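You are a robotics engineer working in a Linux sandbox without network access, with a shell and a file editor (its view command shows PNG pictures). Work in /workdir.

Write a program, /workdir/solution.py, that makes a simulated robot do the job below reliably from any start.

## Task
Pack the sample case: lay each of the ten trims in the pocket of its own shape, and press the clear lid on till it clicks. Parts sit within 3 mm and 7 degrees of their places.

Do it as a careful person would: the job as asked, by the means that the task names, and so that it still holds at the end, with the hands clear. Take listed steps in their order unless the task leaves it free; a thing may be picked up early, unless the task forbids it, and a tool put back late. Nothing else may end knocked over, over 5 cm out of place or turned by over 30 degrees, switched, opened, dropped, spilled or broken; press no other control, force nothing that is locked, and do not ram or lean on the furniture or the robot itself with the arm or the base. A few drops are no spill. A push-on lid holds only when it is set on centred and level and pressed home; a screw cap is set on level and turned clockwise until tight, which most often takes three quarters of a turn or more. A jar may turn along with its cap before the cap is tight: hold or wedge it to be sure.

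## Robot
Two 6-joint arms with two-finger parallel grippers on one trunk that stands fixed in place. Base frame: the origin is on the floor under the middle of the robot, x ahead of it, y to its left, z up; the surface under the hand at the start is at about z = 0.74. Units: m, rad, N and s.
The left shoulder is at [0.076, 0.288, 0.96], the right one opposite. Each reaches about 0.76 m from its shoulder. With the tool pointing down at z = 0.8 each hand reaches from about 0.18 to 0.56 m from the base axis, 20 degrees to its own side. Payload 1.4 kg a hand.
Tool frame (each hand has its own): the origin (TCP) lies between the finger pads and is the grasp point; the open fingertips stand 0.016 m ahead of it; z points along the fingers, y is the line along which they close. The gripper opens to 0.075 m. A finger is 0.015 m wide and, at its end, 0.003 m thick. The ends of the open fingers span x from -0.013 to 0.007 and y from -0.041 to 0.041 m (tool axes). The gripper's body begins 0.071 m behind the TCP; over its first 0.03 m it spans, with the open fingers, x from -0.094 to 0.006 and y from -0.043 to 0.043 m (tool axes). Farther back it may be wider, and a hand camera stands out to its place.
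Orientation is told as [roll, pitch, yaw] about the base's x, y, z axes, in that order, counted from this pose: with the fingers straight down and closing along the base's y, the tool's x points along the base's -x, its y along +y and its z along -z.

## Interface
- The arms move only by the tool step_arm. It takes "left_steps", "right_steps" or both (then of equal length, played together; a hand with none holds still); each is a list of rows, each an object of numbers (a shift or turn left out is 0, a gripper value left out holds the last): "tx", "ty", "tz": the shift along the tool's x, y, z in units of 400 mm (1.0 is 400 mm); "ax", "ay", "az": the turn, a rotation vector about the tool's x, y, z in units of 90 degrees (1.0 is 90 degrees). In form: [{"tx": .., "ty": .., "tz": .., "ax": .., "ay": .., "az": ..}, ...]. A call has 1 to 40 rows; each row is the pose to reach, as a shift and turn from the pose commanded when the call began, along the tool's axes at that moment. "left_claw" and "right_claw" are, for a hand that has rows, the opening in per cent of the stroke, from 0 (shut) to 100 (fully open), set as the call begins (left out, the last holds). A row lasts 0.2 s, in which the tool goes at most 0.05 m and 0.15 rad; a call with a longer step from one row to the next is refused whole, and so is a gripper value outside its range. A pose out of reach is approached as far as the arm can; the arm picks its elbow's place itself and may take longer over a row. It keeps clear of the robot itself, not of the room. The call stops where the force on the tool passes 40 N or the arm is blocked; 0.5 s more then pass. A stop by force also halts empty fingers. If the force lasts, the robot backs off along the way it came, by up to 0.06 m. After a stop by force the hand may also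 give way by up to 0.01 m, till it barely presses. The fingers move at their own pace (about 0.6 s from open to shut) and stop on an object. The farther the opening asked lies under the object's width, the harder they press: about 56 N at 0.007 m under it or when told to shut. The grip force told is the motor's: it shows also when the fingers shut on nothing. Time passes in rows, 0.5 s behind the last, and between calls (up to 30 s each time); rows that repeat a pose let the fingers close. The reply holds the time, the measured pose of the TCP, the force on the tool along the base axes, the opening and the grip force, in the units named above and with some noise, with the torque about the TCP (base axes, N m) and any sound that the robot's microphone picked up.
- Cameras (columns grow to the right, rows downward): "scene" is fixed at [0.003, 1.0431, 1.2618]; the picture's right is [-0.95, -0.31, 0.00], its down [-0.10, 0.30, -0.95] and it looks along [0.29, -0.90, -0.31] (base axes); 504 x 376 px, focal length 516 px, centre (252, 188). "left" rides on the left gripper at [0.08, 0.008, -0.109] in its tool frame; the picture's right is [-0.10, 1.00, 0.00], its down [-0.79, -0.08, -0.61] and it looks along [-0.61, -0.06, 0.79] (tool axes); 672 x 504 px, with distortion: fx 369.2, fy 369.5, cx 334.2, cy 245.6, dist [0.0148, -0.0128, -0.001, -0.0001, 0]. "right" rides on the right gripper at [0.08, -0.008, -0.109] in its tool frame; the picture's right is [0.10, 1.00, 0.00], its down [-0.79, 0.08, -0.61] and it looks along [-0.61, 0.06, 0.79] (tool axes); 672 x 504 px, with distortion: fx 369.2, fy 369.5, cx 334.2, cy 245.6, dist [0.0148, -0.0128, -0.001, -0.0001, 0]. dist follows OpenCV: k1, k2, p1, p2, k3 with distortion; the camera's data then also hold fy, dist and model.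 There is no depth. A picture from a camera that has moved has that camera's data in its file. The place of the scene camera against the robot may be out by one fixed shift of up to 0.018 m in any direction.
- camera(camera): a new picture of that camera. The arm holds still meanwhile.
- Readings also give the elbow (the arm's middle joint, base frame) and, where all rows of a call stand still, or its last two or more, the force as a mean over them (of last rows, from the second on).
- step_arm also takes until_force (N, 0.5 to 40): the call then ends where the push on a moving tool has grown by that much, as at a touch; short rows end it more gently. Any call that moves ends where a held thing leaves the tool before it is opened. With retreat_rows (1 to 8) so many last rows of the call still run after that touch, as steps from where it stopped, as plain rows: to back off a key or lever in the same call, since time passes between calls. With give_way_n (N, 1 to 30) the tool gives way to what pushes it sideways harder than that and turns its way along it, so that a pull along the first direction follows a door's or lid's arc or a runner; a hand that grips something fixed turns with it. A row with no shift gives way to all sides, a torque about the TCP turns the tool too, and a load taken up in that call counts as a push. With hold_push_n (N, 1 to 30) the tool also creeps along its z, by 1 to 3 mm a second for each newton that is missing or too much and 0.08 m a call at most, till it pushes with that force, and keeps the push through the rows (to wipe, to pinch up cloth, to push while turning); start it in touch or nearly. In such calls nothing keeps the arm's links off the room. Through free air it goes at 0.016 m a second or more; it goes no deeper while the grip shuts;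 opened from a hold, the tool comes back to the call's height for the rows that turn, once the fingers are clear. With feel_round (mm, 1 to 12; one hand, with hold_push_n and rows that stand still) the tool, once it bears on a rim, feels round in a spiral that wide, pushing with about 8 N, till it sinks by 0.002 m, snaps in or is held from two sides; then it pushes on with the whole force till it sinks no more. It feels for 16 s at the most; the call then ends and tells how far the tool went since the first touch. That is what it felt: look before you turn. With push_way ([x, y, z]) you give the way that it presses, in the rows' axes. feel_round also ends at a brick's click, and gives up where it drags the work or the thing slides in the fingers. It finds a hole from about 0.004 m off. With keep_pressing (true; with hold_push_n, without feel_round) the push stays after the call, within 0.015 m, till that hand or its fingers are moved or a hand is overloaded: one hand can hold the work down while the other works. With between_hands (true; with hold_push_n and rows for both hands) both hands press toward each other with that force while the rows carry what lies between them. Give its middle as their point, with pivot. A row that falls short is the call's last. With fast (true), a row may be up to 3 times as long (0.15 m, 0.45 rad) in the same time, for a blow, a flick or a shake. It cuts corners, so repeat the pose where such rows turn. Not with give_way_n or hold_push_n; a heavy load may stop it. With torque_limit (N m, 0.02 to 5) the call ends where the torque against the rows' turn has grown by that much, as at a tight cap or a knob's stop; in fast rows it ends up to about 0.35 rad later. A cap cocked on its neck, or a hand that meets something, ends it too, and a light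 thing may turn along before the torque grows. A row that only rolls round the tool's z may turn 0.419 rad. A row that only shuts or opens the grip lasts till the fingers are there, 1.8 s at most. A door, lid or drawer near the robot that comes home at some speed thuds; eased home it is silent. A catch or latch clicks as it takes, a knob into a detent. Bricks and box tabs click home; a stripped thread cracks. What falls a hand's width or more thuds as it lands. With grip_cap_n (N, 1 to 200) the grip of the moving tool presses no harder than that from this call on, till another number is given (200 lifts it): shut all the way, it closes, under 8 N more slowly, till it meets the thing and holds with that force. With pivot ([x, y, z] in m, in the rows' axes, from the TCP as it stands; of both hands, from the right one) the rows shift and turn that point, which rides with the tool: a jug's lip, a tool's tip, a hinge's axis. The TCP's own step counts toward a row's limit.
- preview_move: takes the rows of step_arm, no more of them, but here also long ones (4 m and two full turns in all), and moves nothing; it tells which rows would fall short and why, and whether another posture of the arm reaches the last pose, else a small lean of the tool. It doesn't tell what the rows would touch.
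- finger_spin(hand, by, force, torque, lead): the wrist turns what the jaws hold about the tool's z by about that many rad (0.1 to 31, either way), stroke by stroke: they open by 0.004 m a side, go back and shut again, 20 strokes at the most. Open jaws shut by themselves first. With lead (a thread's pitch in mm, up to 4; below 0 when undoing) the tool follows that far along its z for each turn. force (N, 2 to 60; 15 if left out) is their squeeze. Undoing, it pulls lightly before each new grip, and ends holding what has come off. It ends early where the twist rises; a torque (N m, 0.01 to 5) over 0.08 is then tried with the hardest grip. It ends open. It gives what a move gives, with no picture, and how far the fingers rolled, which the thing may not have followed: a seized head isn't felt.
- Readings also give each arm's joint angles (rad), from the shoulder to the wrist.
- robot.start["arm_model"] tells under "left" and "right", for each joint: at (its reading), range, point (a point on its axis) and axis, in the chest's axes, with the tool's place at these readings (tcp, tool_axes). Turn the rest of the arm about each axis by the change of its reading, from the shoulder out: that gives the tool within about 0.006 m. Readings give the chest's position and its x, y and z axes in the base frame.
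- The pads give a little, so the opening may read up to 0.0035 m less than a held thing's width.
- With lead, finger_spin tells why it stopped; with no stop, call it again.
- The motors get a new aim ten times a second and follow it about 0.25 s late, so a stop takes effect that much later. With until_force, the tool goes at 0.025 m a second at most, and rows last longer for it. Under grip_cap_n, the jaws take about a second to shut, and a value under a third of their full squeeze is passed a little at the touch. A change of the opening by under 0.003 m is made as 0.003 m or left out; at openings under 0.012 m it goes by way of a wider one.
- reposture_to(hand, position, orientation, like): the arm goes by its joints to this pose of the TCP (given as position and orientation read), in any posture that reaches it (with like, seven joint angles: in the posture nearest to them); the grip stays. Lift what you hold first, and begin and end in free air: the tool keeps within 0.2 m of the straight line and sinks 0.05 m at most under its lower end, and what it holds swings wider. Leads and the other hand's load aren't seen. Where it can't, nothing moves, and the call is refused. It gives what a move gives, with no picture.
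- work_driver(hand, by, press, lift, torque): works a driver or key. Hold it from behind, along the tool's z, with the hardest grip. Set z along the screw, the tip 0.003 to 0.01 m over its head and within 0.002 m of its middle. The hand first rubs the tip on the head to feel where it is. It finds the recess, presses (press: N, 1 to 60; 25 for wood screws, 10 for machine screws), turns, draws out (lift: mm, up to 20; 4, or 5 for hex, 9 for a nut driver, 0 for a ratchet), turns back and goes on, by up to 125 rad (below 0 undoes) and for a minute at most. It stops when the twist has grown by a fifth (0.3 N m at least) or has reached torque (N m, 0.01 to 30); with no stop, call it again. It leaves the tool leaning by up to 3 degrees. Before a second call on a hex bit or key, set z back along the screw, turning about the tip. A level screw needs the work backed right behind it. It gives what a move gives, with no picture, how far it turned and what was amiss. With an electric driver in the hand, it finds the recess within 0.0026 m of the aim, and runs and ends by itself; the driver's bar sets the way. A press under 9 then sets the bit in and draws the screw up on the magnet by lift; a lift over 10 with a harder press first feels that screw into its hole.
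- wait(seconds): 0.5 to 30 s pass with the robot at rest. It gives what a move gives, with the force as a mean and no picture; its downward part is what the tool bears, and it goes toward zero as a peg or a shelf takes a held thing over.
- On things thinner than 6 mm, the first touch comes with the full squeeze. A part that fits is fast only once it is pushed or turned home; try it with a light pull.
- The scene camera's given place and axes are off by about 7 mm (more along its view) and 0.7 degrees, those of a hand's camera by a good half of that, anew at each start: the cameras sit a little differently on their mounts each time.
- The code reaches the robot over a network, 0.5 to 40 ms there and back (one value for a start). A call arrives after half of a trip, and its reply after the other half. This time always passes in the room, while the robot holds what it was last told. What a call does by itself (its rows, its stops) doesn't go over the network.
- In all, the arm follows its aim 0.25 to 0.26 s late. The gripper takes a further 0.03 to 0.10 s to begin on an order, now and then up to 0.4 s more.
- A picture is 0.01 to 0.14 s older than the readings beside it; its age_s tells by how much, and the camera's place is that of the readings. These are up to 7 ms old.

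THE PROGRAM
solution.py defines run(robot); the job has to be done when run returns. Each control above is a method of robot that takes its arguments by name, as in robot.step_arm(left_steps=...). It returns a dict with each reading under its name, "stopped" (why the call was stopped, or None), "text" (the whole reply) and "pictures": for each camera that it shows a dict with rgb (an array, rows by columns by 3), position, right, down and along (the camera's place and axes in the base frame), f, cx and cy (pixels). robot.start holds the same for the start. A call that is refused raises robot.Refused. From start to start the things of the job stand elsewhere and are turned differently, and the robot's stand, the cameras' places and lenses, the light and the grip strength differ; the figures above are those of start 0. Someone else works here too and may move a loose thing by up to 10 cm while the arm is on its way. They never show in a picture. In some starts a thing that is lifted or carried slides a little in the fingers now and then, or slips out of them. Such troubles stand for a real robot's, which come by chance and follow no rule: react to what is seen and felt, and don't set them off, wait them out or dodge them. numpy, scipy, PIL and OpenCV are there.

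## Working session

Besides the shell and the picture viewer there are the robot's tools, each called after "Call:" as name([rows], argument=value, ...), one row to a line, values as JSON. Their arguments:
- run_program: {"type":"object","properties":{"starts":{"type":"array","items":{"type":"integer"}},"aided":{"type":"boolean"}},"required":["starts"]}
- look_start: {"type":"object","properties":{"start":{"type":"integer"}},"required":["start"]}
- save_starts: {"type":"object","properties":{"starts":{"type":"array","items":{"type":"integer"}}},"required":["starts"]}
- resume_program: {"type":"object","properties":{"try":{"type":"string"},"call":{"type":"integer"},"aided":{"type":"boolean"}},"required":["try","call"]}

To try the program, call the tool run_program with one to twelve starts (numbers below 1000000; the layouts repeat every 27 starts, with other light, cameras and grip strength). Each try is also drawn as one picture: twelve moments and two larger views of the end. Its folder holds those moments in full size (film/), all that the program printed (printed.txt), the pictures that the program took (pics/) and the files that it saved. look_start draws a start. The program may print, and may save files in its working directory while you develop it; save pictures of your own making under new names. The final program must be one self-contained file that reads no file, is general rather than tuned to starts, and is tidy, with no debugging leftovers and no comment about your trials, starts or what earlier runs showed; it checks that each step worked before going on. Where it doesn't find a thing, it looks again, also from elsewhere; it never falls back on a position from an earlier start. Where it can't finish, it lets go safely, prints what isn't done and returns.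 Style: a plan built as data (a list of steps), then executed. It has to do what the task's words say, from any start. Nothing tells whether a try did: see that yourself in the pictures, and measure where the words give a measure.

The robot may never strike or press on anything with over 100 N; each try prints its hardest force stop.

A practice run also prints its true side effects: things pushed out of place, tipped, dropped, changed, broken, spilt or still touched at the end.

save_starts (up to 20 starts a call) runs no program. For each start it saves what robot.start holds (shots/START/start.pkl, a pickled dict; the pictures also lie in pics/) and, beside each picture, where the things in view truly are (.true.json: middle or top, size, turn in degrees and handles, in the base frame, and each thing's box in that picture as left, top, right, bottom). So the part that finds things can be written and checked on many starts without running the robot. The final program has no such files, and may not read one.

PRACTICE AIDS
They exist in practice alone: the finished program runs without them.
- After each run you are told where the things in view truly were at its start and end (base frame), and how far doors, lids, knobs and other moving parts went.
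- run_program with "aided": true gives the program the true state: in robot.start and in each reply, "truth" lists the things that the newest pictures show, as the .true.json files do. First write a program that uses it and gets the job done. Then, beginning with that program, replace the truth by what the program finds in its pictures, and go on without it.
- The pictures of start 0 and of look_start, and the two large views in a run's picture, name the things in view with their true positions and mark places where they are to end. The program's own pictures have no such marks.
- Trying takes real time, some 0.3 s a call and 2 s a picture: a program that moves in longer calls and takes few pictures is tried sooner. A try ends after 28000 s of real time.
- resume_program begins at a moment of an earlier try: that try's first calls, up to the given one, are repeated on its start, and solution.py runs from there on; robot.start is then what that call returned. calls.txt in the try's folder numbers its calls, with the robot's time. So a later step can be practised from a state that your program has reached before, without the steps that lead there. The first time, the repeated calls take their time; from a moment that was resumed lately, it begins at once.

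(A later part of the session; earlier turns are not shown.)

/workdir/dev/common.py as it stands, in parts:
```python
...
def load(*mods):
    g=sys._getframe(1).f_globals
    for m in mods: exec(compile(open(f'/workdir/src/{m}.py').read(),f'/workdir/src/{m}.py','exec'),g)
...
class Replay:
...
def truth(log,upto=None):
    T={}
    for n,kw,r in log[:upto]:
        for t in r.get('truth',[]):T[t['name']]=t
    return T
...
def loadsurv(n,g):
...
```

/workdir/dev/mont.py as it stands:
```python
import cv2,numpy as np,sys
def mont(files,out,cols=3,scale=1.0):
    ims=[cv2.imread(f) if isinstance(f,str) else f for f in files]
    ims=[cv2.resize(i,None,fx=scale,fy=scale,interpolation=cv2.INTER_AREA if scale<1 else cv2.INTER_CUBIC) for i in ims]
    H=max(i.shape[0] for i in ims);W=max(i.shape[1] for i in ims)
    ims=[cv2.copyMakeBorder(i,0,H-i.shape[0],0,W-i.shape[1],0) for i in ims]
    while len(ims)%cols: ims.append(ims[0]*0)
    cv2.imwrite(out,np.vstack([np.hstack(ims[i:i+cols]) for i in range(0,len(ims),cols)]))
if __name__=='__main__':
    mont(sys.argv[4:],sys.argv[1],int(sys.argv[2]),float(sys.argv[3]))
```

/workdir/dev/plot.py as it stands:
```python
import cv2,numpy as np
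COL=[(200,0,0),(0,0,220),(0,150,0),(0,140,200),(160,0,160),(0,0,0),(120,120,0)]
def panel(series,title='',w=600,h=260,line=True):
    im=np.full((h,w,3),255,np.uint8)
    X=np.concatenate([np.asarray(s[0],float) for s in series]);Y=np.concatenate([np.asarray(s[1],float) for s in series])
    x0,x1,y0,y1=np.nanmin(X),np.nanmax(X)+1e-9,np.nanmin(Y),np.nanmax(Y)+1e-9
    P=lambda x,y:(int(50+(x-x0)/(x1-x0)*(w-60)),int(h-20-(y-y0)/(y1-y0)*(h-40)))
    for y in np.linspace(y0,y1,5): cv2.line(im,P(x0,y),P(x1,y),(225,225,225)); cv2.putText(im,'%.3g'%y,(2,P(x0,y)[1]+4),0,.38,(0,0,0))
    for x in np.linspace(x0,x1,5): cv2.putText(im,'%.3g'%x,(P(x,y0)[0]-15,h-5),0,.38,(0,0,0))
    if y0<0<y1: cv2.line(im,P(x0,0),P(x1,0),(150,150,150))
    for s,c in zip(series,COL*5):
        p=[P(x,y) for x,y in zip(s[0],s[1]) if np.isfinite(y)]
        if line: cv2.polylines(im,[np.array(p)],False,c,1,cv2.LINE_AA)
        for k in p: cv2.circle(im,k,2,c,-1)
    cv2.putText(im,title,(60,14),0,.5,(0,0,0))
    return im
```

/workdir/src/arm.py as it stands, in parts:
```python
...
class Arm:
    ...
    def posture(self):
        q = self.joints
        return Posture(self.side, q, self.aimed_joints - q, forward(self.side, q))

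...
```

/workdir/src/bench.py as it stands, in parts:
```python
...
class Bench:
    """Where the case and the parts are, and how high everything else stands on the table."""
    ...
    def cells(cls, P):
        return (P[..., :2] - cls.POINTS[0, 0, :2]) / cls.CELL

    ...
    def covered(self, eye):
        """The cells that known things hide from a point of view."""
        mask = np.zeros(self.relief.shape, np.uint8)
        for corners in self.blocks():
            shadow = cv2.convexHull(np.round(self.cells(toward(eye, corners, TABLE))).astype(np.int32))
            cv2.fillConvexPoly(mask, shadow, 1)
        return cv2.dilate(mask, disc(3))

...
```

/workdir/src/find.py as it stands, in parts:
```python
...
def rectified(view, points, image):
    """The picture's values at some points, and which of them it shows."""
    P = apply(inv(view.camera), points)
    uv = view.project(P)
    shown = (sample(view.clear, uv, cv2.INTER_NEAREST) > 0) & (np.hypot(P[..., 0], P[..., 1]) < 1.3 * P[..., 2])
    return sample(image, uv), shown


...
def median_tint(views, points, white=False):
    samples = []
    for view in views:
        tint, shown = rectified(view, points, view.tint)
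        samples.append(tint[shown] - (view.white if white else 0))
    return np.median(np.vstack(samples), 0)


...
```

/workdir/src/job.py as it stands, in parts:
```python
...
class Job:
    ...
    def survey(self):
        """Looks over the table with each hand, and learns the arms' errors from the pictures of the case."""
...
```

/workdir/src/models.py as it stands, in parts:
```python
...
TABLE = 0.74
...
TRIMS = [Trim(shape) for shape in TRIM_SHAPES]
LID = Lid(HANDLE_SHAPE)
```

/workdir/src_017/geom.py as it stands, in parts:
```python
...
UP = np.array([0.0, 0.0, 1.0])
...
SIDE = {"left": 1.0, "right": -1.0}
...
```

View /workdir/out/m.png

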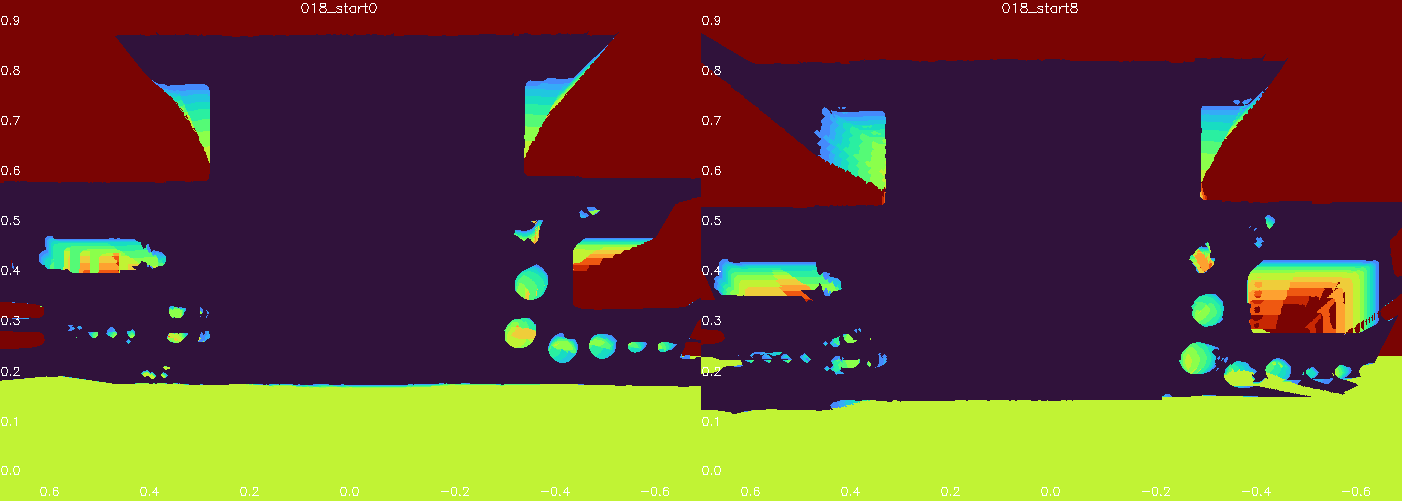

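```bash
cd /workdir && cat dev/common.py && cat src/view.py
```

```text
import sys,pickle,json,glob,os
sys.path+=['/workdir/dev','/workdir/src']
from geom import *
from mont import mont
from plot import panel
np.set_printoptions(precision=3,suppress=True,linewidth=200)
def shots(run):
    L=pickle.load(open(f'/workdir/runs/{run}/log.pkl','rb'));out=[]
    for name,kw,r,meta in L:
        if name=='camera' and kw['camera']!='scene':
            h=kw['camera'];out.append((h,r['pictures'][h],r,meta))
    return out
def Kof(p): return np.array([[p['f'],0,p['cx']],[0,p['fy'],p['cy']],[0,0,1]])
def proj(p,Pc):
    x=Pc[...,0]/Pc[...,2];y=Pc[...,1]/Pc[...,2];k1,k2,p1,p2,k3=p['dist'];r=x*x+y*y;g=1+r*(k1+r*(k2+r*k3))
    return np.stack([p['f']*(x*g+2*p1*x*y+p2*(r+2*x*x))+p['cx'],p['fy']*(y*g+p1*(r+2*y*y)+2*p2*x*y)+p['cy']],-1)
def ortho(p,Tco,z,xr,yr,res,img=None):
    X,Y=np.meshgrid(np.arange(xr[0]+res/2,xr[1],res),np.arange(yr[1]-res/2,yr[0],-res))
    Pc=apply(Tco,np.stack([X,Y,X*0+z],-1));ok=(Pc[...,2]>.02)&(np.hypot(Pc[...,0],Pc[...,1])<1.3*Pc[...,2])
    uv=proj(p,Pc).astype(np.float32);uv[~ok]=-99
    return cv2.remap(p['rgb'] if img is None else img,uv[...,0],uv[...,1],cv2.INTER_CUBIC),uv
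def load(*mods):
    g=sys._getframe(1).f_globals
    for m in mods: exec(compile(open(f'/workdir/src/{m}.py').read(),f'/workdir/src/{m}.py','exec'),g)
def readlog(run):
    log,notes=pickle.load(open(f'/workdir/runs/{run}/log.pkl','rb'))
    files=[f for f in sorted(glob.glob(f'/workdir/runs/{run}/pics/*.png'),key=lambda f:int(os.path.basename(f).split('_')[0])) if not os.path.basename(f).startswith('000_')]
    cams=[r for n,kw,r in log if n=='camera']
    for r,f in zip(cams,files[len(files)-len(cams):]):
        for p in r['pictures'].values(): p['rgb']=cv2.imread(f)[...,::-1].copy();p['file']=f
    return log,notes
class Done(BaseException): pass
class Replay:
    replay=True
    class Refused(Exception): pass
    def __init__(s,run,stop=None): s.log,s.notes=readlog(run);s.start=s.log[0][2];s.i=0;s.stop=stop or len(s.log)-1
    def __getattr__(s,name):
        def call(**kw):
            s.i+=1
            if s.i>s.stop: raise Done()
            assert s.log[s.i][0]==name,(s.i,name,s.log[s.i][0])
            return s.log[s.i][2]
        return call
def truth(log,upto=None):
    T={}
    for n,kw,r in log[:upto]:
        for t in r.get('truth',[]):T[t['name']]=t
    return T
def tpose(t,z=None): return flat(t['centre'][0],t['centre'][1],t['foot_top_z'][0] if z is None else z,np.radians(t['yaw']))
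def loadsurv(n,g):
    V,T,A,case,arms=pickle.load(open(f'/workdir/out/surv_{n}.pkl','rb'));out=[]
    for d in V:
        v=g['View'].__new__(g['View']);v.__dict__.update(d);v.rgb=v.rgb.astype(np.float32);v.grey=v.rgb.mean(2);v.posture=g['Posture'](**v.posture);out.append(v)
        v.tint=np.log(cv2.GaussianBlur(v.rgb,(0,0),.7)+4)@g['TINT_AXES']
    P=g['grid']((0,0,0),(.12,.06),.002).reshape(-1,3);P=P[g['CASE'].bright.depth(P)>2]
    for h in SIDE:
        vs=[v for v in out if v.posture.side==h];w=g['median_tint'](vs,apply(case,P))
        for v in vs:v.white=w
    return out,T,A,case,arms

# ------------------------------------------------------------------ pictures

TINT_AXES = np.array([[1 / 3, 1, 0], [1 / 3, -1, -1], [1 / 3, 0, 1]], np.float32)


class View:
    """One picture of a hand camera. Poses named `seen` are in the camera's frame."""

    def __init__(self, picture):
        self.rgb = np.asarray(picture["rgb"], np.float32)
        self.grey = self.rgb.mean(2)
        self.size = np.array(self.grey.shape[::-1])
        self.focal = np.array([picture["f"], picture.get("fy", picture["f"])])
        self.centre = np.array([picture["cx"], picture["cy"]])
        self.dist = np.array(picture.get("dist", np.zeros(5)), float)
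        self.clear = np.ones(self.grey.shape, np.uint8)
        self.tint = np.log(cv2.GaussianBlur(self.rgb, (0, 0), 0.7) + 4) @ TINT_AXES

    def project(self, P):
        xy = np.clip(P[..., :2] / np.maximum(P[..., 2:], 1e-3), -1.6, 1.6)
        x, y = xy[..., 0], xy[..., 1]
        k1, k2, p1, p2, k3 = self.dist
        r = x * x + y * y
        gain = 1 + r * (k1 + r * (k2 + r * k3))
        bent = np.stack([x * gain + 2 * p1 * x * y + p2 * (r + 2 * x * x),
                         y * gain + p1 * (r + 2 * y * y) + 2 * p2 * x * y], -1)
        return np.where(P[..., 2:] > 0.01, bent * self.focal + self.centre, -1000.0)

    def rays(self, uv):
        K = np.array([[self.focal[0], 0, self.centre[0]], [0, self.focal[1], self.centre[1]], [0, 0, 1]])
        xy = cv2.undistortPoints(np.asarray(uv, float).reshape(-1, 1, 2), K, self.dist)[:, 0]
        return np.c_[xy, np.ones(len(xy))]

    def onto(self, uv, seen, height=0.0):
        """Where the rays of these pixels meet the plane z = height of a frame."""
        eye = inv(seen)
        d = self.rays(uv) @ eye[:3, :3].T
        return eye[:3, 3] + d * ((height - eye[2, 3]) / np.minimum(d[:, 2], -1e-3))[:, None]

    def fill(self, mask, P, value, grow=0):
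        """Paints a polygon, given in the camera's frame, into a mask."""
        if np.all(P[:, 2] > 0.011):
            polygon = [np.round(self.project(P) * 16).astype(np.int32)]
            cv2.fillPoly(mask, polygon, value, shift=4)
            if grow:
                cv2.polylines(mask, polygon, True, value, 2 * grow, shift=4)

    def fill_hull(self, mask, P, value, grow=0):
        P = P[P[:, 2] > 0.011]
        if len(P) > 2:
            order = cv2.convexHull(self.project(P).astype(np.float32), returnPoints=False)[:, 0]
            self.fill(mask, P[order], value, grow)


def sample(image, uv, how=cv2.INTER_LINEAR):
    uv = np.asarray(uv, np.float32)
    shape = uv.shape[:-1]
    count = int(np.prod(shape))
    if count == 0:
        return np.zeros(shape + image.shape[2:], image.dtype)
    padded = np.zeros((-(-count // 1024) * 1024, 2), np.float32)
    padded[:count] = uv.reshape(-1, 2)
    out = cv2.remap(image, padded.reshape(-1, 1024, 2), None, how)
    return out.reshape((-1,) + image.shape[2:])[:count].reshape(shape + image.shape[2:])


def spaced(line, step, closed=True):
    """Evenly spaced points along a polyline, and its direction at each."""
    line = np.asarray(line, float)
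    if closed:
        line = np.r_[line, line[:1]]
    run = np.r_[0, np.cumsum(np.linalg.norm(np.diff(line, axis=0), axis=1))]
    n = max(2, int(run[-1] / step))
    at = (np.arange(n) + 0.5) * run[-1] / n

    def along(s):
        return np.stack([np.interp(s, run, column) for column in line.T], 1)

    way = along(at + step / 4) - along(at - step / 4)
    return along(at), way / np.linalg.norm(way, axis=1, keepdims=True)


def level_edges(outline, z, step, flip=False):
    """Edge samples (point, direction) of an outline in mm at height z. Seen from
    above, the side to the right of the direction is the outside unless flipped."""
    points, way = spaced(outline[::-1] if flip else outline, step)
    return np.c_[points / 1000, np.full(len(points), z), way, np.zeros(len(points))]


def edge_frames(view, seen, edges):
    """Pixel and unit normal (to the right of the direction) of each sample, and
    how far it moves along that normal for a shift and turn of the model."""
    P = apply(seen, edges[:, :3])
    uv = view.project(P)
    way = view.project(P + 1e-4 * edges[:, 3:6] @ seen[:3, :3].T) - uv
    way /= np.linalg.norm(way, axis=1, keepdims=True) + 1e-12
    normal = np.c_[-way[:, 1], way[:, 0]]
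    scaled = normal * view.focal / P[:, 2:]
    pull = np.c_[scaled, -(scaled * P[:, :2]).sum(1) / P[:, 2]] @ seen[:3, :3]
    return uv, normal, np.c_[pull, np.cross(edges[:, :3], pull)]


def find_edges(view, uv, normal, reach, signed):
    """Offsets along the normal to the three strongest edges, their strengths, and whether they
    could be looked for. A signed edge must grow brighter along the normal."""
    steps = np.arange(-reach - 1, reach + 1.01, 0.5)
    line = uv[:, None] + steps[:, None] * normal[:, None]
    aside = np.c_[normal[:, 1], -normal[:, 0]][:, None] * 0.7
    profile = sum(sample(view.grey if signed else view.rgb, line + k * aside, cv2.INTER_CUBIC) for k in (-1, 0, 1)) / 3
    clear = sample(view.clear, line, cv2.INTER_NEAREST) > 0
    slope = profile[:, 2:] - profile[:, :-2]
    if not signed:
        slope = np.sqrt((slope ** 2).mean(2))
    left, mid, right = slope[:, :-2], slope[:, 1:-1], slope[:, 2:]
    strength = np.where((mid >= left) & (mid > right) & clear[:, :-4] & clear[:, 4:], mid, 0)
    offset = steps[2:-2] + 0.25 * np.clip((left - right) / np.minimum(left - 2 * mid + right, -1e-6), -1, 1)
    best = np.argsort(-strength, 1)[:, :3]
    visible = clear[:, np.abs(steps) < 2.1].all(1)
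    return np.take_along_axis(offset, best, 1), np.take_along_axis(strength, best, 1) * visible[:, None], visible


@dataclass
class Fit:
    place: np.ndarray
    share: float = 0.0      # of the visible samples, those that lie on an edge
    count: int = 0          # samples that lie on an edge
    cover: float = 0.0      # of all samples, those that are visible
    closeness: float = 0.0  # like the share, but less for each sample that is a little off
    score: float = 0.0      # for parts: edges and colour in one number, up to 1


EDGE_NOISE, EDGE_SWELL = 1.8, 0.3       # pixels: of one sample, and by which blur moves all edges outward
TRIALS = np.r_[np.zeros((1, 7)), np.random.default_rng(0).normal(size=(39, 7))]


def fit_edges(views, place, edges_at, reaches, sigma, prior=None, signed=False, faint=3.0, turn=0.0):
    """Moves a model onto the edges of one or more pictures, trying many first steps while the reach is long.
    `sigma` holds it to the prior pose, along and about the model's own axes turned by `turn`."""
    prior = place if prior is None else prior
    axes = np.eye(7)
    axes[:6, :6] = np.kron(np.eye(2), rz(turn))
    hold = axes @ np.diag(1 / np.square((*sigma, EDGE_SWELL))) @ axes.T
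    fit = Fit(place)
    for reach in reaches:
        sights = []
        for view in views:
            seen = inv(view.camera) @ place
            uv, normal, slopes = edge_frames(view, seen, edges_at(seen))
            sights.append((np.c_[slopes, np.ones(len(uv))], *find_edges(view, uv, normal, reach, signed)))
        J, offset, strength, visible = map(np.concatenate, zip(*sights))
        found = strength[:, 0] > faint
        if found.sum() < 8:
            return Fit(place)
        J, offset, strength = J[found], offset[found], strength[found]
        trust = (strength > faint) * np.minimum(1, strength / (3 * faint))
        away, rows = np.r_[untwist(inv(prior) @ place), 0], np.arange(len(J))
        products = (J[:, :, None] * J[:, None]).reshape(-1, 49)
        spread = np.linalg.cholesky(np.linalg.inv(hold + J.T @ J / len(J) / (0.25 * reach) ** 2))
        steps = TRIALS[:None if reach > 2 else 1] @ spread.T
        fine = max(0.5, 0.1 * reach)
        for scale in np.geomspace(max(0.25 * reach, 0.8), fine, 5):
            merit = trust * np.exp(-0.5 * ((offset - (steps @ J.T)[..., None]) / scale) ** 2)
            weight, target = merit.max(2) / EDGE_NOISE ** 2, offset[rows, merit.argmax(2)]
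            information = (weight @ products).reshape(-1, 7, 7) + hold
            steps = np.linalg.solve(information, ((weight * target) @ J - hold @ away)[..., None])[..., 0]
        worth = weight.sum(1) * fine ** 2 - 0.5 * np.sum((steps + away) @ hold * (steps + away), 1)
        step = steps[worth.argmax()]
        place = place @ twist(step)
        miss = np.where(trust > 0, np.abs(offset - (J @ step)[:, None]), np.inf).min(1)
        count = int(np.sum(miss < 0.6))
        fit = Fit(place, count / visible.sum(), count, visible.mean(), np.sum(1 / (1 + (miss / 0.4) ** 2)) / visible.sum())
    return fit
```

```bash
cd /workdir && cat dev/build.sh dev/rec.py && cat > dev/surv2.py <<'EOF'
# replays the survey of runs (needs the same survey calls) and stores its views: out/surv_<run>.pkl
from common import *
load('geom','shapes','view','models','find','arm','calib','bench','plan','motion','job')
def dbg(*a): pass
def keep(*a,**k): pass
for run in sys.argv[1:]:
    R=Replay(run);job=Job(R);got={}
    def carve(views): got['v']=views
    job.bench.carve=carve
    job.survey()
    V=[]
    for v in got['v']:
        d=dict(v.__dict__);d['rgb']=v.rgb.astype(np.uint8);d.pop('grey');d.pop('tint');d['posture']=v.posture.__dict__;V.append(d)
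    pickle.dump((V,truth(R.log,R.i),{p.name:T for p,T in job.bench.loose.items()},job.bench.case,{s:(a.errors,a.eye,a.white) for s,a in job.arms.items()}),open(f'out/surv_{run}.pkl','wb'))
    print(run,len(V),len(job.bench.loose))
    del R,job,got,V
EOF
export OMP_NUM_THREADS=1; (python dev/surv2.py 018_start0 018_start7 & python dev/surv2.py 018_start8 018_start11; wait)
```

```text
#!/bin/sh
cd /workdir/src
cat geom.py shapes.py view.py models.py find.py arm.py calib.py bench.py plan.py motion.py job.py "$@" ../dev/rec.py > ../solution.py
python -m py_compile ../solution.py && echo built


# ---- development only
import pickle, traceback
class Recorder:
    def __init__(s, robot):
        s._r = robot; s.Refused = robot.Refused; s.start = robot.start; s.log = [('start', {}, robot.start)]
    def __getattr__(s, name):
        def call(**kw):
            r = getattr(s._r, name)(**kw)
            keep = dict(r)
            if name == 'camera':
                keep['pictures'] = {k: {a: b for a, b in p.items() if a != 'rgb'} for k, p in r['pictures'].items()}
            if 'time' in r: NOW[0] = r['time']
            s.log.append((name, kw, keep)); NOW[1] += 1; NOW[2] += name == 'camera'
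            return r
        return call
NOW = [0, 0, 0]
NOTES = []
LINES = []
def dbg(*a):
    def f(x):
        if isinstance(x, np.ndarray): return '[' + ' '.join('%g' % v for v in np.round(x, 4).ravel() + 0.0) + ']'
        if isinstance(x, (float, np.floating)): return '%g' % round(float(x), 4)
        if isinstance(x, (list, tuple)): return ' '.join(map(f, x))
        return str(x)
    LINES.append('%.0fs c%d p%d ' % tuple(NOW) + f(a))
def keep(kind, **k): NOTES.append((kind, NOW[1], NOW[2], copy.deepcopy(k)))
_run = run
def run(robot):
    rec = Recorder(robot)
    try: _run(rec)
    except Exception: traceback.print_exc()
    finally:
        if type(robot).__name__ != 'Replay':
            pickle.dump((rec.log, NOTES), open('log.pkl', 'wb')); open('dbg.txt', 'w').write('\n'.join(LINES) + '\n')
018_start0 26 11
018_start7 26 11
018_start8 26 11
018_start11 26 11
```

```bash
cd /workdir && cat > dev/drum.py <<'EOF'
from common import *
load('geom','shapes','view','models','find','arm','calib','bench')
run=sys.argv[1];c=np.array([float(sys.argv[2]),float(sys.argv[3]),TABLE])
V,T,A,case,arms=loadsurv(run,globals())
b=Bench();b.case=case;b.loose={p:A[p.name] for p in TRIMS+[LID] if p.name in A}
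for v in V: v.white=arms[v.posture.side][2]
middle = np.all(np.abs(b.POINTS[..., :2] - b.case[:2, 3] - (0.12, 0)) < 0.22, 2)
wood = median_tint(V, b.POINTS[middle & (b.covered(10 * UP) == 0)][::9], white=True)
u,w=np.round(b.cells(c)).astype(int);sl=np.s_[w-50:w+50,u-50:u+70];ims=[]
for i,view in enumerate(V):
    eye=view.camera[:3,3]
    tint, shown = rectified(view, b.POINTS, view.tint)
    if shown[w,u]==0: continue
    rgb=rectified(view,b.POINTS,view.rgb)[0].clip(0,255).astype(np.uint8)[...,::-1]
    away, to_tape = cv2.blur(tint, (3, 3)) - view.white - wood, b.TAPE - wood
    mix = np.clip(away @ to_tape / (to_tape @ to_tape), 0, 1)[..., None]
    pale = (np.linalg.norm((away - mix * to_tape) * (0.2, 1, 1), axis=2) < 0.11) & (mix[..., 0] > 0.3)
    bare=np.linalg.norm(away @ b.GRAIN, axis=2) < 1
    m=np.dstack([pale*255,bare*255,shown*60]).astype(np.uint8)
    ims.append(np.vstack([rgb[sl],m[sl]]))
    print(i,np.round(eye,2),np.round(away[w,u],2),np.round(away[w,u]@b.GRAIN,2))
print(wood)
mont(ims,'out/m.png',5,2.2)
EOF
OMP_NUM_THREADS=1 python dev/drum.py 018_start0 0.471 -0.358 && echo ok
```

```text
8 [0.43 0.21 0.99] [-0.06 -0.17  0.2 ] [-0.07 -1.31 -0.68]
10 [0.23 0.12 1.03] [ 0.02 -0.17  0.2 ] [ 0.02 -1.31 -0.55]
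13 [ 0.16 -0.4   1.04] [-0.02 -0.15  0.18] [-0.03 -1.15 -0.41]
14 [ 0.26 -0.39  1.03] [-0.11 -0.14  0.18] [-0.14 -1.12 -0.41]
15 [ 0.36 -0.37  1.02] [-0.12 -0.11  0.15] [-0.16 -0.94 -0.13]
18 [ 0.34 -0.11  1.02] [-0.47 -0.18  0.22] [-0.59 -1.42 -0.64]
19 [ 0.24 -0.11  1.03] [ 0.01 -0.16  0.2 ] [ 0.02 -1.28 -0.49]
20 [ 0.14 -0.09  1.03] [ 0.04 -0.16  0.19] [ 0.05 -1.24 -0.51]
21 [0.1  0.06 0.98] [ 0.04 -0.16  0.2 ] [ 0.05 -1.29 -0.5 ]
[-0.433  0.223 -0.236]
ok
```

View /workdir/out/m.png

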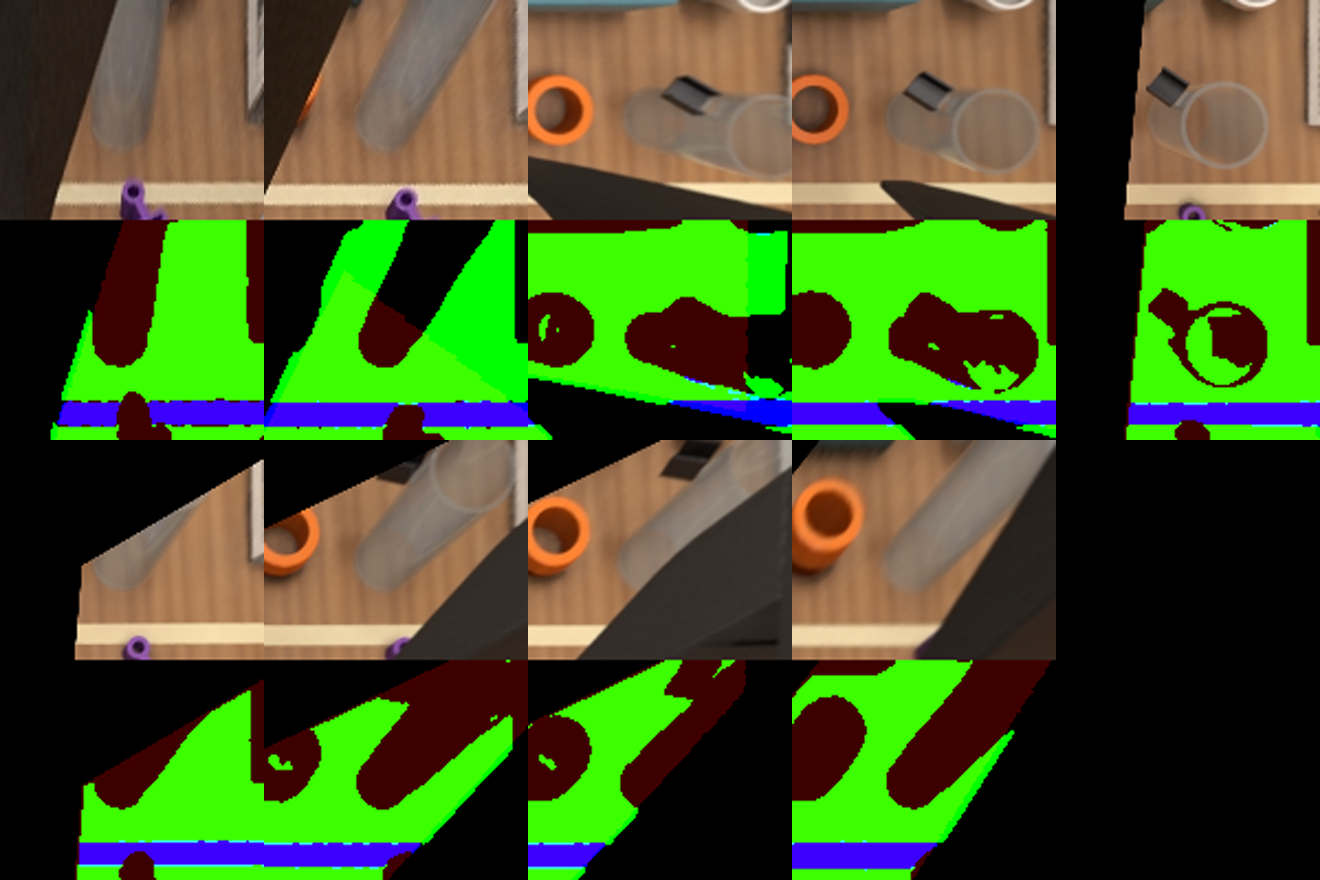

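```bash
cd /workdir && awk '/MOVE ladder/{f=1} /MOVE half/{f=0} f{print}' runs/018_start0/dbg.txt | grep -v "FAILED\|refit" | cut -c1-130 | head -60
```

```text
592s c421 p89 MOVE ladder lock right -24 90 firm direct 1.9813
612s c430 p90   landed [-1.1 -0.4 0.9] dq [-1 -10 16 -5 3 -2] lag [9 35 -2 -8 -18 -7]
616s c433 p91   landed [2.1 0.8 2.5] dq [-1 -10 9 -11 4 7] lag [9 43 -9 1 -21 -14]
620s c435 p91   landed [-0.5 -0.4 3.1] dq [1 -5 1 7 -8 0] lag [8 43 -5 -11 -11 -11]
624s c437 p91   landed [1.6 0.2 2.4] dq [1 5 -17 9 -6 0] lag [8 35 12 -17 -9 -11]
629s c439 p91   landed [1 0.9 2.4] dq [0 -5 1 -1 1 4] lag [7 43 2 -11 -13 -15]
629s c439 p91 SETBACK the hand does not get down to the ladder lock
631s c441 p91 MOVE ladder lock right 28 0 firm relay 3.2419
642s c446 p92   landed [0.6 -0.7 -0.6] dq [0 2 -2 -2 -4 2] lag [8 34 4 -9 -10 -13]
646s c449 p93   landed [-0.1 0.3 -1.3] dq [0 6 -8 7 1 0] lag [8 29 13 -16 -12 -13]
650s c451 p93   landed [0.3 -0.3 -0.6] dq [-2 2 -2 0 4 0] lag [10 29 10 -12 -15 -14]
652s c453 p93   gripped 0.0317 0.033 55.6
656s c458 p94   held 0.73 0.07 0.83 [-0.1 0.8 0.6 -12.6 1.7 2.3]
660s c460 p94   landed [0 -1.2 -3] dq [-2 10 -7 4 -3 1] lag [10 23 13 -15 -10 -14]
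664s c462 p94   landed [0.6 0.9 1.9] dq [1 -3 -3 5 3 -2] lag [9 28 15 -20 -13 -12]
666s c467 p95 MOVE ladder lock right 0 0 firm direct 0.0009
673s c472 p96   landed [-0.1 1.8 6.1] dq [2 -11 -5 13 4 -4] lag [7 42 12 -25 11 -9]
677s c474 p96   landed [-0.5 0 1.3] dq [0 2 -8 12 -1 -2] lag [7 38 20 -35 13 -8]
682s c477 p97   landed [1.4 -3.3 10.6] dq [-5 -17 -12 26 -7 7] lag [12 56 28 -55 19 -16]
686s c479 p97   landed [0.3 -4.5 8.2] dq [-5 -12 -10 25 -12 5] lag [15 59 31 -64 28 -17]
691s c481 p97   landed [0.6 -5.2 6.5] dq [-9 -8 -10 22 -7 8] lag [21 62 36 -70 29 -23]
696s c483 p97   landed [0.1 -5.2 6] dq [-9 -11 -3 16 -4 7] lag [26 69 34 -73 30 -25]
696s c483 p97 SETBACK the hand does not get down to the ladder lock
697s c485 p97 MOVE ladder lock right -12 90 firm direct 0.6402
706s c490 p98   landed [-2.5 -0.7 1.8] dq [11 1 -1 13 -28 -14] lag [4 51 26 -61 16 -2]
710s c493 p99   landed [1.7 -5.5 10.9] dq [1 -19 0 15 -39 -5] lag [6 71 26 -73 38 1]
714s c495 p99   landed [1.2 -6.5 9.7] dq [0 -16 -2 17 -39 -8] lag [7 77 28 -83 46 6]
719s c497 p99   landed [2.7 -4.6 10.5] dq [2 -18 0 9 -37 -6] lag [5 87 27 -83 51 8]
724s c499 p99   landed [1.5 -5.2 9.1] dq [2 -14 -1 13 -39 -9] lag [4 92 29 -91 60 14]
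724s c499 p99 SETBACK the hand does not get down to the ladder lock
726s c501 p99 MOVE ladder lock right 0 0 firm direct 2.0002
735s c506 p100   landed [1.7 -4.2 -6.4] dq [-7 17 -5 -9 -3 17] lag [15 54 32 -63 25 -16]
740s c508 p100   landed [1 0.1 -0.8] dq [-1 0 2 -7 2 3] lag [14 57 29 -58 22 -15]
744s c511 p101   landed [-0.1 -6.5 4.3] dq [-10 -9 1 12 -9 13] lag [24 66 30 -73 32 -27]
749s c513 p101   landed [1.4 -4.7 5.9] dq [-8 -8 -10 17 -7 4] lag [26 69 40 -84 34 -25]
754s c515 p101   landed [-0.2 -5.1 4.8] dq [-5 -6 -7 19 -14 6] lag [28 71 41 -94 45 -29]
759s c517 p101   landed [-1 -3.9 5.7] dq [-4 -13 4 13 -12 4] lag [28 81 34 -97 49 -30]
759s c517 p101 SETBACK the hand does not get down to the ladder lock
919s c620 p120 MOVE ladder lock right -12 90 firm direct 2.6314
944s c629 p121   landed [0.4 4.4 3.4] dq [15 -5 5 -10 -23 -18] lag [-1 58 16 -51 25 3]
948s c631 p121   landed [2.5 0.1 1.8] dq [1 0 -4 -3 -4 3] lag [6 57 21 -49 17 -4]
953s c634 p122   landed [-0.1 -4.1 10] dq [1 -19 -3 25 -25 -9] lag [5 76 23 -76 41 6]
957s c636 p122   landed [2.2 -1.6 11.7] dq [5 -21 -4 16 -30 -9] lag [1 87 25 -77 53 11]
962s c638 p122   landed [2.5 -2.2 10.8] dq [0 -18 -9 22 -20 -2] lag [3 95 31 -90 50 8]
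967s c640 p122   landed [3.4 -0.6 11.4] dq [3 -20 -6 12 -23 -7] lag [0 106 33 -91 60 14]
967s c640 p122 SETBACK the hand does not get down to the ladder lock
968s c642 p122 MOVE ladder lock right 0 90 firm relay 2.8981
982s c649 p123   landed [0 0.7 -16.8] dq [-5 35 8 -41 19 16] lag [9 44 17 -31 15 -12]
987s c651 p123   landed [1.5 3.3 -14.2] dq [3 30 3 -36 8 1] lag [5 28 15 -19 14 -11]
991s c653 p123   landed [2.7 0.7 -8.9] dq [0 15 9 -35 1 1] lag [6 31 8 -11 17 -11]
991s c653 p123 SETBACK the hand does not get over the ladder lock
993s c655 p123 MOVE ladder lock right 20 0 firm relay 3.0279
1003s c660 p124   landed [0.8 4.3 1.5] dq [-2 3 -11 9 31 5] lag [8 54 29 -63 -2 -11]
1008s c663 p125   landed [1.7 -1.3 -1.5] dq [-5 -1 13 -25 10 5] lag [13 56 15 -36 8 -15]
1012s c665 p125   landed [1.1 -1.4 -1.9] dq [-3 3 4 -13 3 3] lag [13 52 17 -39 10 -15]
1016s c667 p125   landed [0.6 -0.8 -0.5] dq [-3 1 1 -4 5 -2] lag [15 53 18 -41 6 -12]
1018s c669 p125   gripped 0.032 0.033 55.7
1025s c674 p126   held 0.86 0.35 0.83 [-0.2 0.8 2 -0.5 -0.4 -7]
1029s c676 p126   landed [-0.6 0.9 -12.6] dq [-1 26 6 -27 7 -3] lag [11 29 14 -22 16 -8]
1034s c678 p126   landed [1.3 1.4 -0.1] dq [2 4 -7 1 0 0] lag [9 31 22 -34 17 -9]
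```

```bash
cd /workdir && cat dev/land.py | head -30; cat > dev/lags.py <<'EOF'
from common import *
for run in sys.argv[1:]:
    log,notes=pickle.load(open(f'runs/{run}/log.pkl','rb'))
    L=[n[3] for n in notes if n[0]=='landing' and n[3]['learn']]
    for side in SIDE:
        A=np.array([l['lag']*l['way'] for l in L if l['side']==side])*1e3;M=np.array([l['miss'] for l in L if l['side']==side])*1e3
        print(run,side,len(A),' '.join('j%d:%d/%d/%d'%(j+1,*np.percentile(A[:,j],[3,50,97])) for j in range(6)),'miss',np.round(np.median(abs(M),0),1),np.round(np.percentile(abs(M),90,0),1))
EOF
python dev/lags.py 018_start0 018_start7 018_start8 018_start11
```

```text
from common import *
load('geom','shapes','view','models','find','arm')
for run in sys.argv[1:]:
    log,notes=pickle.load(open(f'runs/{run}/log.pkl','rb'))
    L=[k for kind,c,p,k in notes if kind=='landing']
    for side in SIDE:
        K=[k for k in L if k['side']==side and k['learn']]
        lag=np.array([k['lag'] for k in K])*1e3;way=np.array([k['way'] for k in K])
        print(run,side,len(K))
        for j in range(6):
            print('  j',j+1,*['way %+d n=%3d lag %6.1f sd %4.1f [%4.0f %4.0f]'%(w,(way[:,j]==w).sum(),np.median(lag[way[:,j]==w,j]),lag[way[:,j]==w,j].std(),*np.percentile(lag[way[:,j]==w,j],[3,97])) for w in(-1,1) if (way[:,j]==w).any()])
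    first=[];again=[];final=[]
    for a,b in zip([None]+L,L):
        same=a is not None and a['side']==b['side'] and np.linalg.norm((a['goal']-b['goal'])[:3,3])<.03 and (a['way']==b['way']).all()
        (first if not same else again if b['learn'] else final).append(np.r_[b['miss'],b['q']-b['end']]*1e3)
    for n,x in (('first',first),('again',again),('final',final)):
        x=np.array(x);print(n,len(x),'med',np.median(x,0).round(1),'mad',(1.48*np.median(abs(x-np.median(x,0)),0)).round(1),'sd',x.std(0).round(1))
018_start0 left 24 j1:5/7/10 j2:18/25/31 j3:6/14/21 j4:6/14/24 j5:8/13/19 j6:10/13/17 miss [0.6 0.5 1. ] [1.3 1.1 3.2]
018_start0 right 89 j1:1/7/26 j2:16/36/97 j3:-3/14/37 j4:1/23/99 j5:-51/14/47 j6:-14/10/26 miss [1.  1.3 3.4] [ 2.7  5.1 11.7]
018_start7 left 25 j1:5/7/10 j2:17/28/45 j3:-11/13/26 j4:-3/17/28 j5:7/13/20 j6:7/11/15 miss [1.  0.6 2.1] [3.1 1.5 6.1]
018_start7 right 30 j1:3/7/10 j2:21/29/39 j3:-3/7/17 j4:2/8/18 j5:8/13/17 j6:10/14/17 miss [0.6 0.5 0.9] [1.3 1.5 1.8]
018_start8 left 33 j1:3/6/9 j2:11/22/32 j3:-1/9/16 j4:2/12/19 j5:5/10/15 j6:8/11/16 miss [0.7 0.5 0.7] [1.9 1.  2.4]
018_start8 right 20 j1:2/6/9 j2:14/20/29 j3:5/14/23 j4:4/11/18 j5:9/12/15 j6:8/13/18 miss [0.8 0.9 1. ] [2.2 1.7 3.2]
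018_start11 left 55 j1:3/18/28 j2:8/21/49 j3:-67/9/45 j4:-22/10/30 j5:-5/15/35 j6:10/40/50 miss [1.6 1.5 2.1] [7.1 6.5 7.8]
018_start11 right 39 j1:3/8/16 j2:17/25/35 j3:1/12/23 j4:6/14/26 j5:6/13/21 j6:8/12/17 miss [0.5 0.8 1.1] [1.5 1.9 3.2]
```

```bash
cd /workdir && cat src/plan.py
```

```text
# ------------------------------------------------------------------- planning

RELAY_COST, DRAG_COST = 2.5, 2.0
LEANS = np.radians([0, 10, 20, 28, 35, 41, 46, 51, 56, 61, -12, -24, -36])
PAD = np.array([(x, 0, z) for z in np.arange(15.5, -25, -0.5)
                for x in np.arange(6, np.interp(-z, -FINGER[:, 0], FINGER[:, 1]), -0.5)]) / 1000


@dataclass(eq=False)
class Hold:
    """One way of holding a part."""
    arm: Arm
    grip: Grip
    lean: float
    tool: np.ndarray        # in the part's frame
    cost: float


@dataclass
class Move:
    """Take a part with a hold and set it down at a place; a seat is a place in the case's frame."""
    hold: Hold
    cost: float
    place: np.ndarray = None
    seat: np.ndarray = None


def holds_of(part, arms):
    holds = []
    for lean in LEANS:
        R = tool_pose(0, 0, 0, 0, lean)
        pad = apply(R, PAD)
        low = pad[:, 2].min()
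        for grip in part.grips:
            touch = np.array([pad[pad[:, 2] < low + part.height - grip.middle[2], 0].mean(), 0, low])
            for quarter in (-0.5, 0.5):
                tool = flat(*grip.middle, grip.turn + quarter * math.pi) @ shift(*-touch) @ R
                holds += [Hold(arm, grip, lean, tool, 2 * lean ** 2 + grip.cost) for arm in arms]
    return holds


def clear_of_robot(side, P):
    """Whether the hand's points keep off the robot's plinth and out of the other arm's parking place."""
    gap = np.maximum(P[:, ::2] - PLINTH, 0)
    return np.linalg.norm(gap, axis=1).min() > 0.02 and (P[:, 1] * SIDE[side]).min() > -0.3


def pose_cost(arm, tool, opening, terrain):
    """What it costs to land the hand at a pose; infinite where it is out of reach or would hit something."""
    links = arm.links(tool)
    if links is None:
        return math.inf
    hand = hand_surface(opening)
    P = apply(tool, hand)
    P[:, 2] -= 0.045 * np.maximum(-hand[:, 2], 0)
    known, unknown, near, _ = terrain.depths(P)
    if known > 0.0005 or unknown > 0.012 or not clear_of_robot(arm.side, P):
        return math.inf
    room = np.minimum(links - JOINT_LOW, JOINT_HIGH - links)
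    return (300 * max(unknown, 0) + 30 * np.clip(near, 0, 0.02) + 4 * max(0.9 - links[2] - FORE_ANGLE, 0) ** 2
            + 8 * np.sum(np.maximum(0.25 - room, 0) ** 2) + 0.3 * links[4] ** 2)


def can_reach(arm, tool, opening, margin=JOINT_MARGIN):
    """The joint readings for a pose, if the hand keeps clear of the robot both as it is and as it is read."""
    q = arm.solve(tool, margin)
    if q is not None and all(clear_of_robot(arm.side, apply(T, hand_surface(opening))) for T in (tool, forward(arm.side, q))):
        return q
    return None


def can_land(arm, tool, opening):
    return all(can_reach(arm, shift(z=rise) @ tool, opening) is not None for rise in (0, 0.025, 0.05))


class Planner:
    """Finds the next move for one part."""

    def __init__(self, bench, arms, part, failed=()):
        self.bench, self.arms, self.part, self.failed = bench, arms, part, failed
        self.terrain = Terrain(bench, [part])
        self.holds = [self.marked(hold) for hold in holds_of(part, arms)]
        self.finals = self.final_moves()

    def marked(self, hold):
        """A hold that is like one that has failed costs more."""
        hold.cost += sum(other.arm is hold.arm and apart(other.tool, hold.tool, 1.0) < 0.2 for other in self.failed)
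        return hold

    def final_moves(self):
        moves = []
        for hold, seat in itertools.product(self.holds, self.part.seats):
            if abs(hold.lean) < 0.65 and hold.grip.firm:
                tool = shift(z=0.002) @ self.bench.case @ seat @ hold.tool
                cost = pose_cost(hold.arm, tool, hold.grip.release, self.terrain)
                if cost < math.inf and can_land(hold.arm, tool, hold.grip.opening):
                    moves.append(Move(hold, 2 * (cost + hold.cost), seat=seat))
        return sorted(moves, key=lambda move: move.cost)

    def takes(self, place):
        """The holds that can take the part from a place, with their costs, the cheapest first."""
        costs = [(hold.cost + pose_cost(hold.arm, place @ hold.tool, hold.grip.opening, self.terrain), hold)
                 for hold in self.holds]
        return [(cost, hold) for cost, hold in sorted(costs, key=lambda pair: pair[0])
                if cost < math.inf and can_land(hold.arm, place @ hold.tool, hold.grip.opening)]

    def direct(self, place, limit=math.inf):
        """The cheapest move from a place straight to the seat, if one costs less than the limit."""
        best, tried = None, set()
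        for move in self.finals:
            if move.cost >= limit:
                break
            hold = move.hold
            if hold not in tried:
                tried.add(hold)
                cost = move.cost + pose_cost(hold.arm, place @ hold.tool, hold.grip.opening, self.terrain)
                if cost < limit and can_land(hold.arm, place @ hold.tool, hold.grip.opening):
                    best, limit = Move(hold, cost, seat=move.seat), cost
        return best

    def bare_terrain(self):
        bench = copy.copy(self.bench)
        bench.loose = {part: place for part, place in bench.loose.items() if part is not self.part}
        return Terrain(bench)

    def free_places(self, count):
        """Places spread over the bare table where the part would lie clear of everything."""
        bench, body = self.bench, self.part.body
        terrain, layer = self.bare_terrain(), 2 if self.part is LID else 3
        draws = np.random.default_rng(0).uniform((0.2, -0.35, -math.pi), (0.72, 0.35, math.pi), (20 * count, 3))
        places = (flat(x, y, TABLE, yaw) for x, y, yaw in draws if bench.on_table((x, y)))
        return itertools.islice((place for place in places if terrain.depths(apply(place, body))[layer] < 0.002), count)

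    def onward(self, stop, limit):
        move = self.direct(stop, limit - RELAY_COST)
        return move.cost + RELAY_COST if move else math.inf

    def relay(self, place, takes, onward, limit=math.inf):
        """The cheapest move to a free place; onward(place, limit) tells the cost of what follows from there."""
        takes, best = takes[:16], None
        for stop in self.free_places(500) if takes else ():
            way = 2 * np.linalg.norm((stop - place)[:2, 3])
            for cost, hold in takes:
                if cost + way >= limit:
                    break
                cost += way + pose_cost(hold.arm, stop @ hold.tool, hold.grip.opening, self.terrain)
                if cost < limit and can_land(hold.arm, stop @ hold.tool, hold.grip.opening):
                    cost += onward(stop, limit - cost)
                    if cost < limit:
                        best, limit = Move(hold, cost, place=stop), cost
                    break
        return best

    def presses(self, place, arm, way):
        """Ways of setting the shut fingertips on the part so as to pull it in a direction."""
        part, own = self.part, way @ place[:3, :3]
        if part is LID:
            spot = own * np.min((part.PLATE.max(0) / 1000 - 0.03) / np.maximum(np.abs(own[:2]), 1e-6)) + UP * part.TOP
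        else:
            spot = part.centre + UP * part.height
            spot -= own * 0.35 * np.max((spot - part.rim) @ own)
        x, y, _ = spot = apply(place, spot)
        radial = math.atan2(y - BASE_Y * SIDE[arm.side], x - BASE_X)
        for lean, roll in itertools.product(np.radians([20, 32, 40, 46, 51]), np.radians([0, -60, 60, -85, 85, -105, 105])):
            R = tool_pose(0, 0, 0, radial, lean) @ pose(rz(roll))
            tip = apply(R, (0, 0, TIP_AHEAD))
            tip[2] = apply(R, TIPS)[:, 2].min()
            yield self.marked(Hold(arm, None, lean, inv(place) @ shift(*spot - tip) @ R, lean ** 2))

    def drag(self, place, limit=math.inf):
        """The cheapest way to pull the part along the table to where it can be taken."""
        terrain, best = self.bare_terrain(), None
        for arm, turn in itertools.product(self.arms, np.radians([0, -25, 25, -50, 50, -75, 75])):
            way = rz(math.atan2(BASE_Y * SIDE[arm.side] - place[1, 3], BASE_X - place[0, 3]) + turn)[:, 0]
            holds = [(hold.cost + pose_cost(arm, place @ hold.tool, 0.0, terrain), hold) for hold in self.presses(place, arm, way)]
            holds = [(cost, hold) for cost, hold in sorted(holds, key=lambda pair: pair[0])
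                     if cost < limit and can_land(arm, place @ hold.tool, 0.0)][:4]
            for step in range(1, 16):
                stop = shift(*way * 0.01 * step) @ place
                holds = [(cost, hold) for cost, hold in holds if arm.solve(stop @ hold.tool) is not None
                         and pose_cost(arm, stop @ hold.tool, 0.0, terrain) < math.inf]
                if not holds or terrain.depths(apply(stop, self.part.body))[2 if step > 1 else 0] > 0.002:
                    break
                cost, hold = holds[0]
                cost += 0.03 * step + 0.3 * turn ** 2
                if step % 3 == 0 and cost < limit:
                    cost += min([take for take, _ in self.takes(stop)] + [math.inf])
                    if cost < limit:
                        best, limit = Move(hold, cost, place=stop), cost
        return best

    def next_move(self, place):
        """Straight to the seat if that goes well; else by way of a place from which it does."""
        move = self.direct(place)
        if not move or move.cost > RELAY_COST:
            move = self.relay(place, self.takes(place), self.onward, move.cost if move else math.inf) or move
        effort = move.hold.cost + pose_cost(move.hold.arm, place @ move.hold.tool, move.hold.grip.opening,
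                                            self.terrain) if move else math.inf
        if effort > DRAG_COST and place[2, 3] < TABLE + 0.005:
            move = self.drag(place, effort - DRAG_COST / 4) or move
        return move

    def put_back(self, hold, place):
        """A move that lays the part, which is in the hand over a place, somewhere on the table."""
        return self.relay(place, [(0.0, hold)], lambda stop, limit: min(self.onward(stop, limit), 10.0))

    def make_room(self, place, others):
        """A move that takes the part out of the hands' way to some other places."""
        lanes = []
        for other in others:
            base = (BASE_X, math.copysign(BASE_Y, other[1, 3]))
            heading = math.atan2(base[1] - other[1, 3], base[0] - other[0, 3])
            lanes.append(apply(flat(*other[:3, 3], heading), grid((0.07, 0, 0), (0.11, 0.06), 0.01).reshape(-1, 3)))
        lanes, half = np.vstack(lanes), np.abs(self.part.rim).max(0)[:2]

        def onward(stop, limit):
            blocked = np.all(np.abs(apply(inv(stop), lanes)[:, :2]) < half, 1).mean()
            move = self.direct(stop, limit - 100 * blocked)
            return move.cost + 100 * blocked if move else math.inf

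        return self.relay(place, self.takes(place), onward, onward(place, math.inf) - 1)
```

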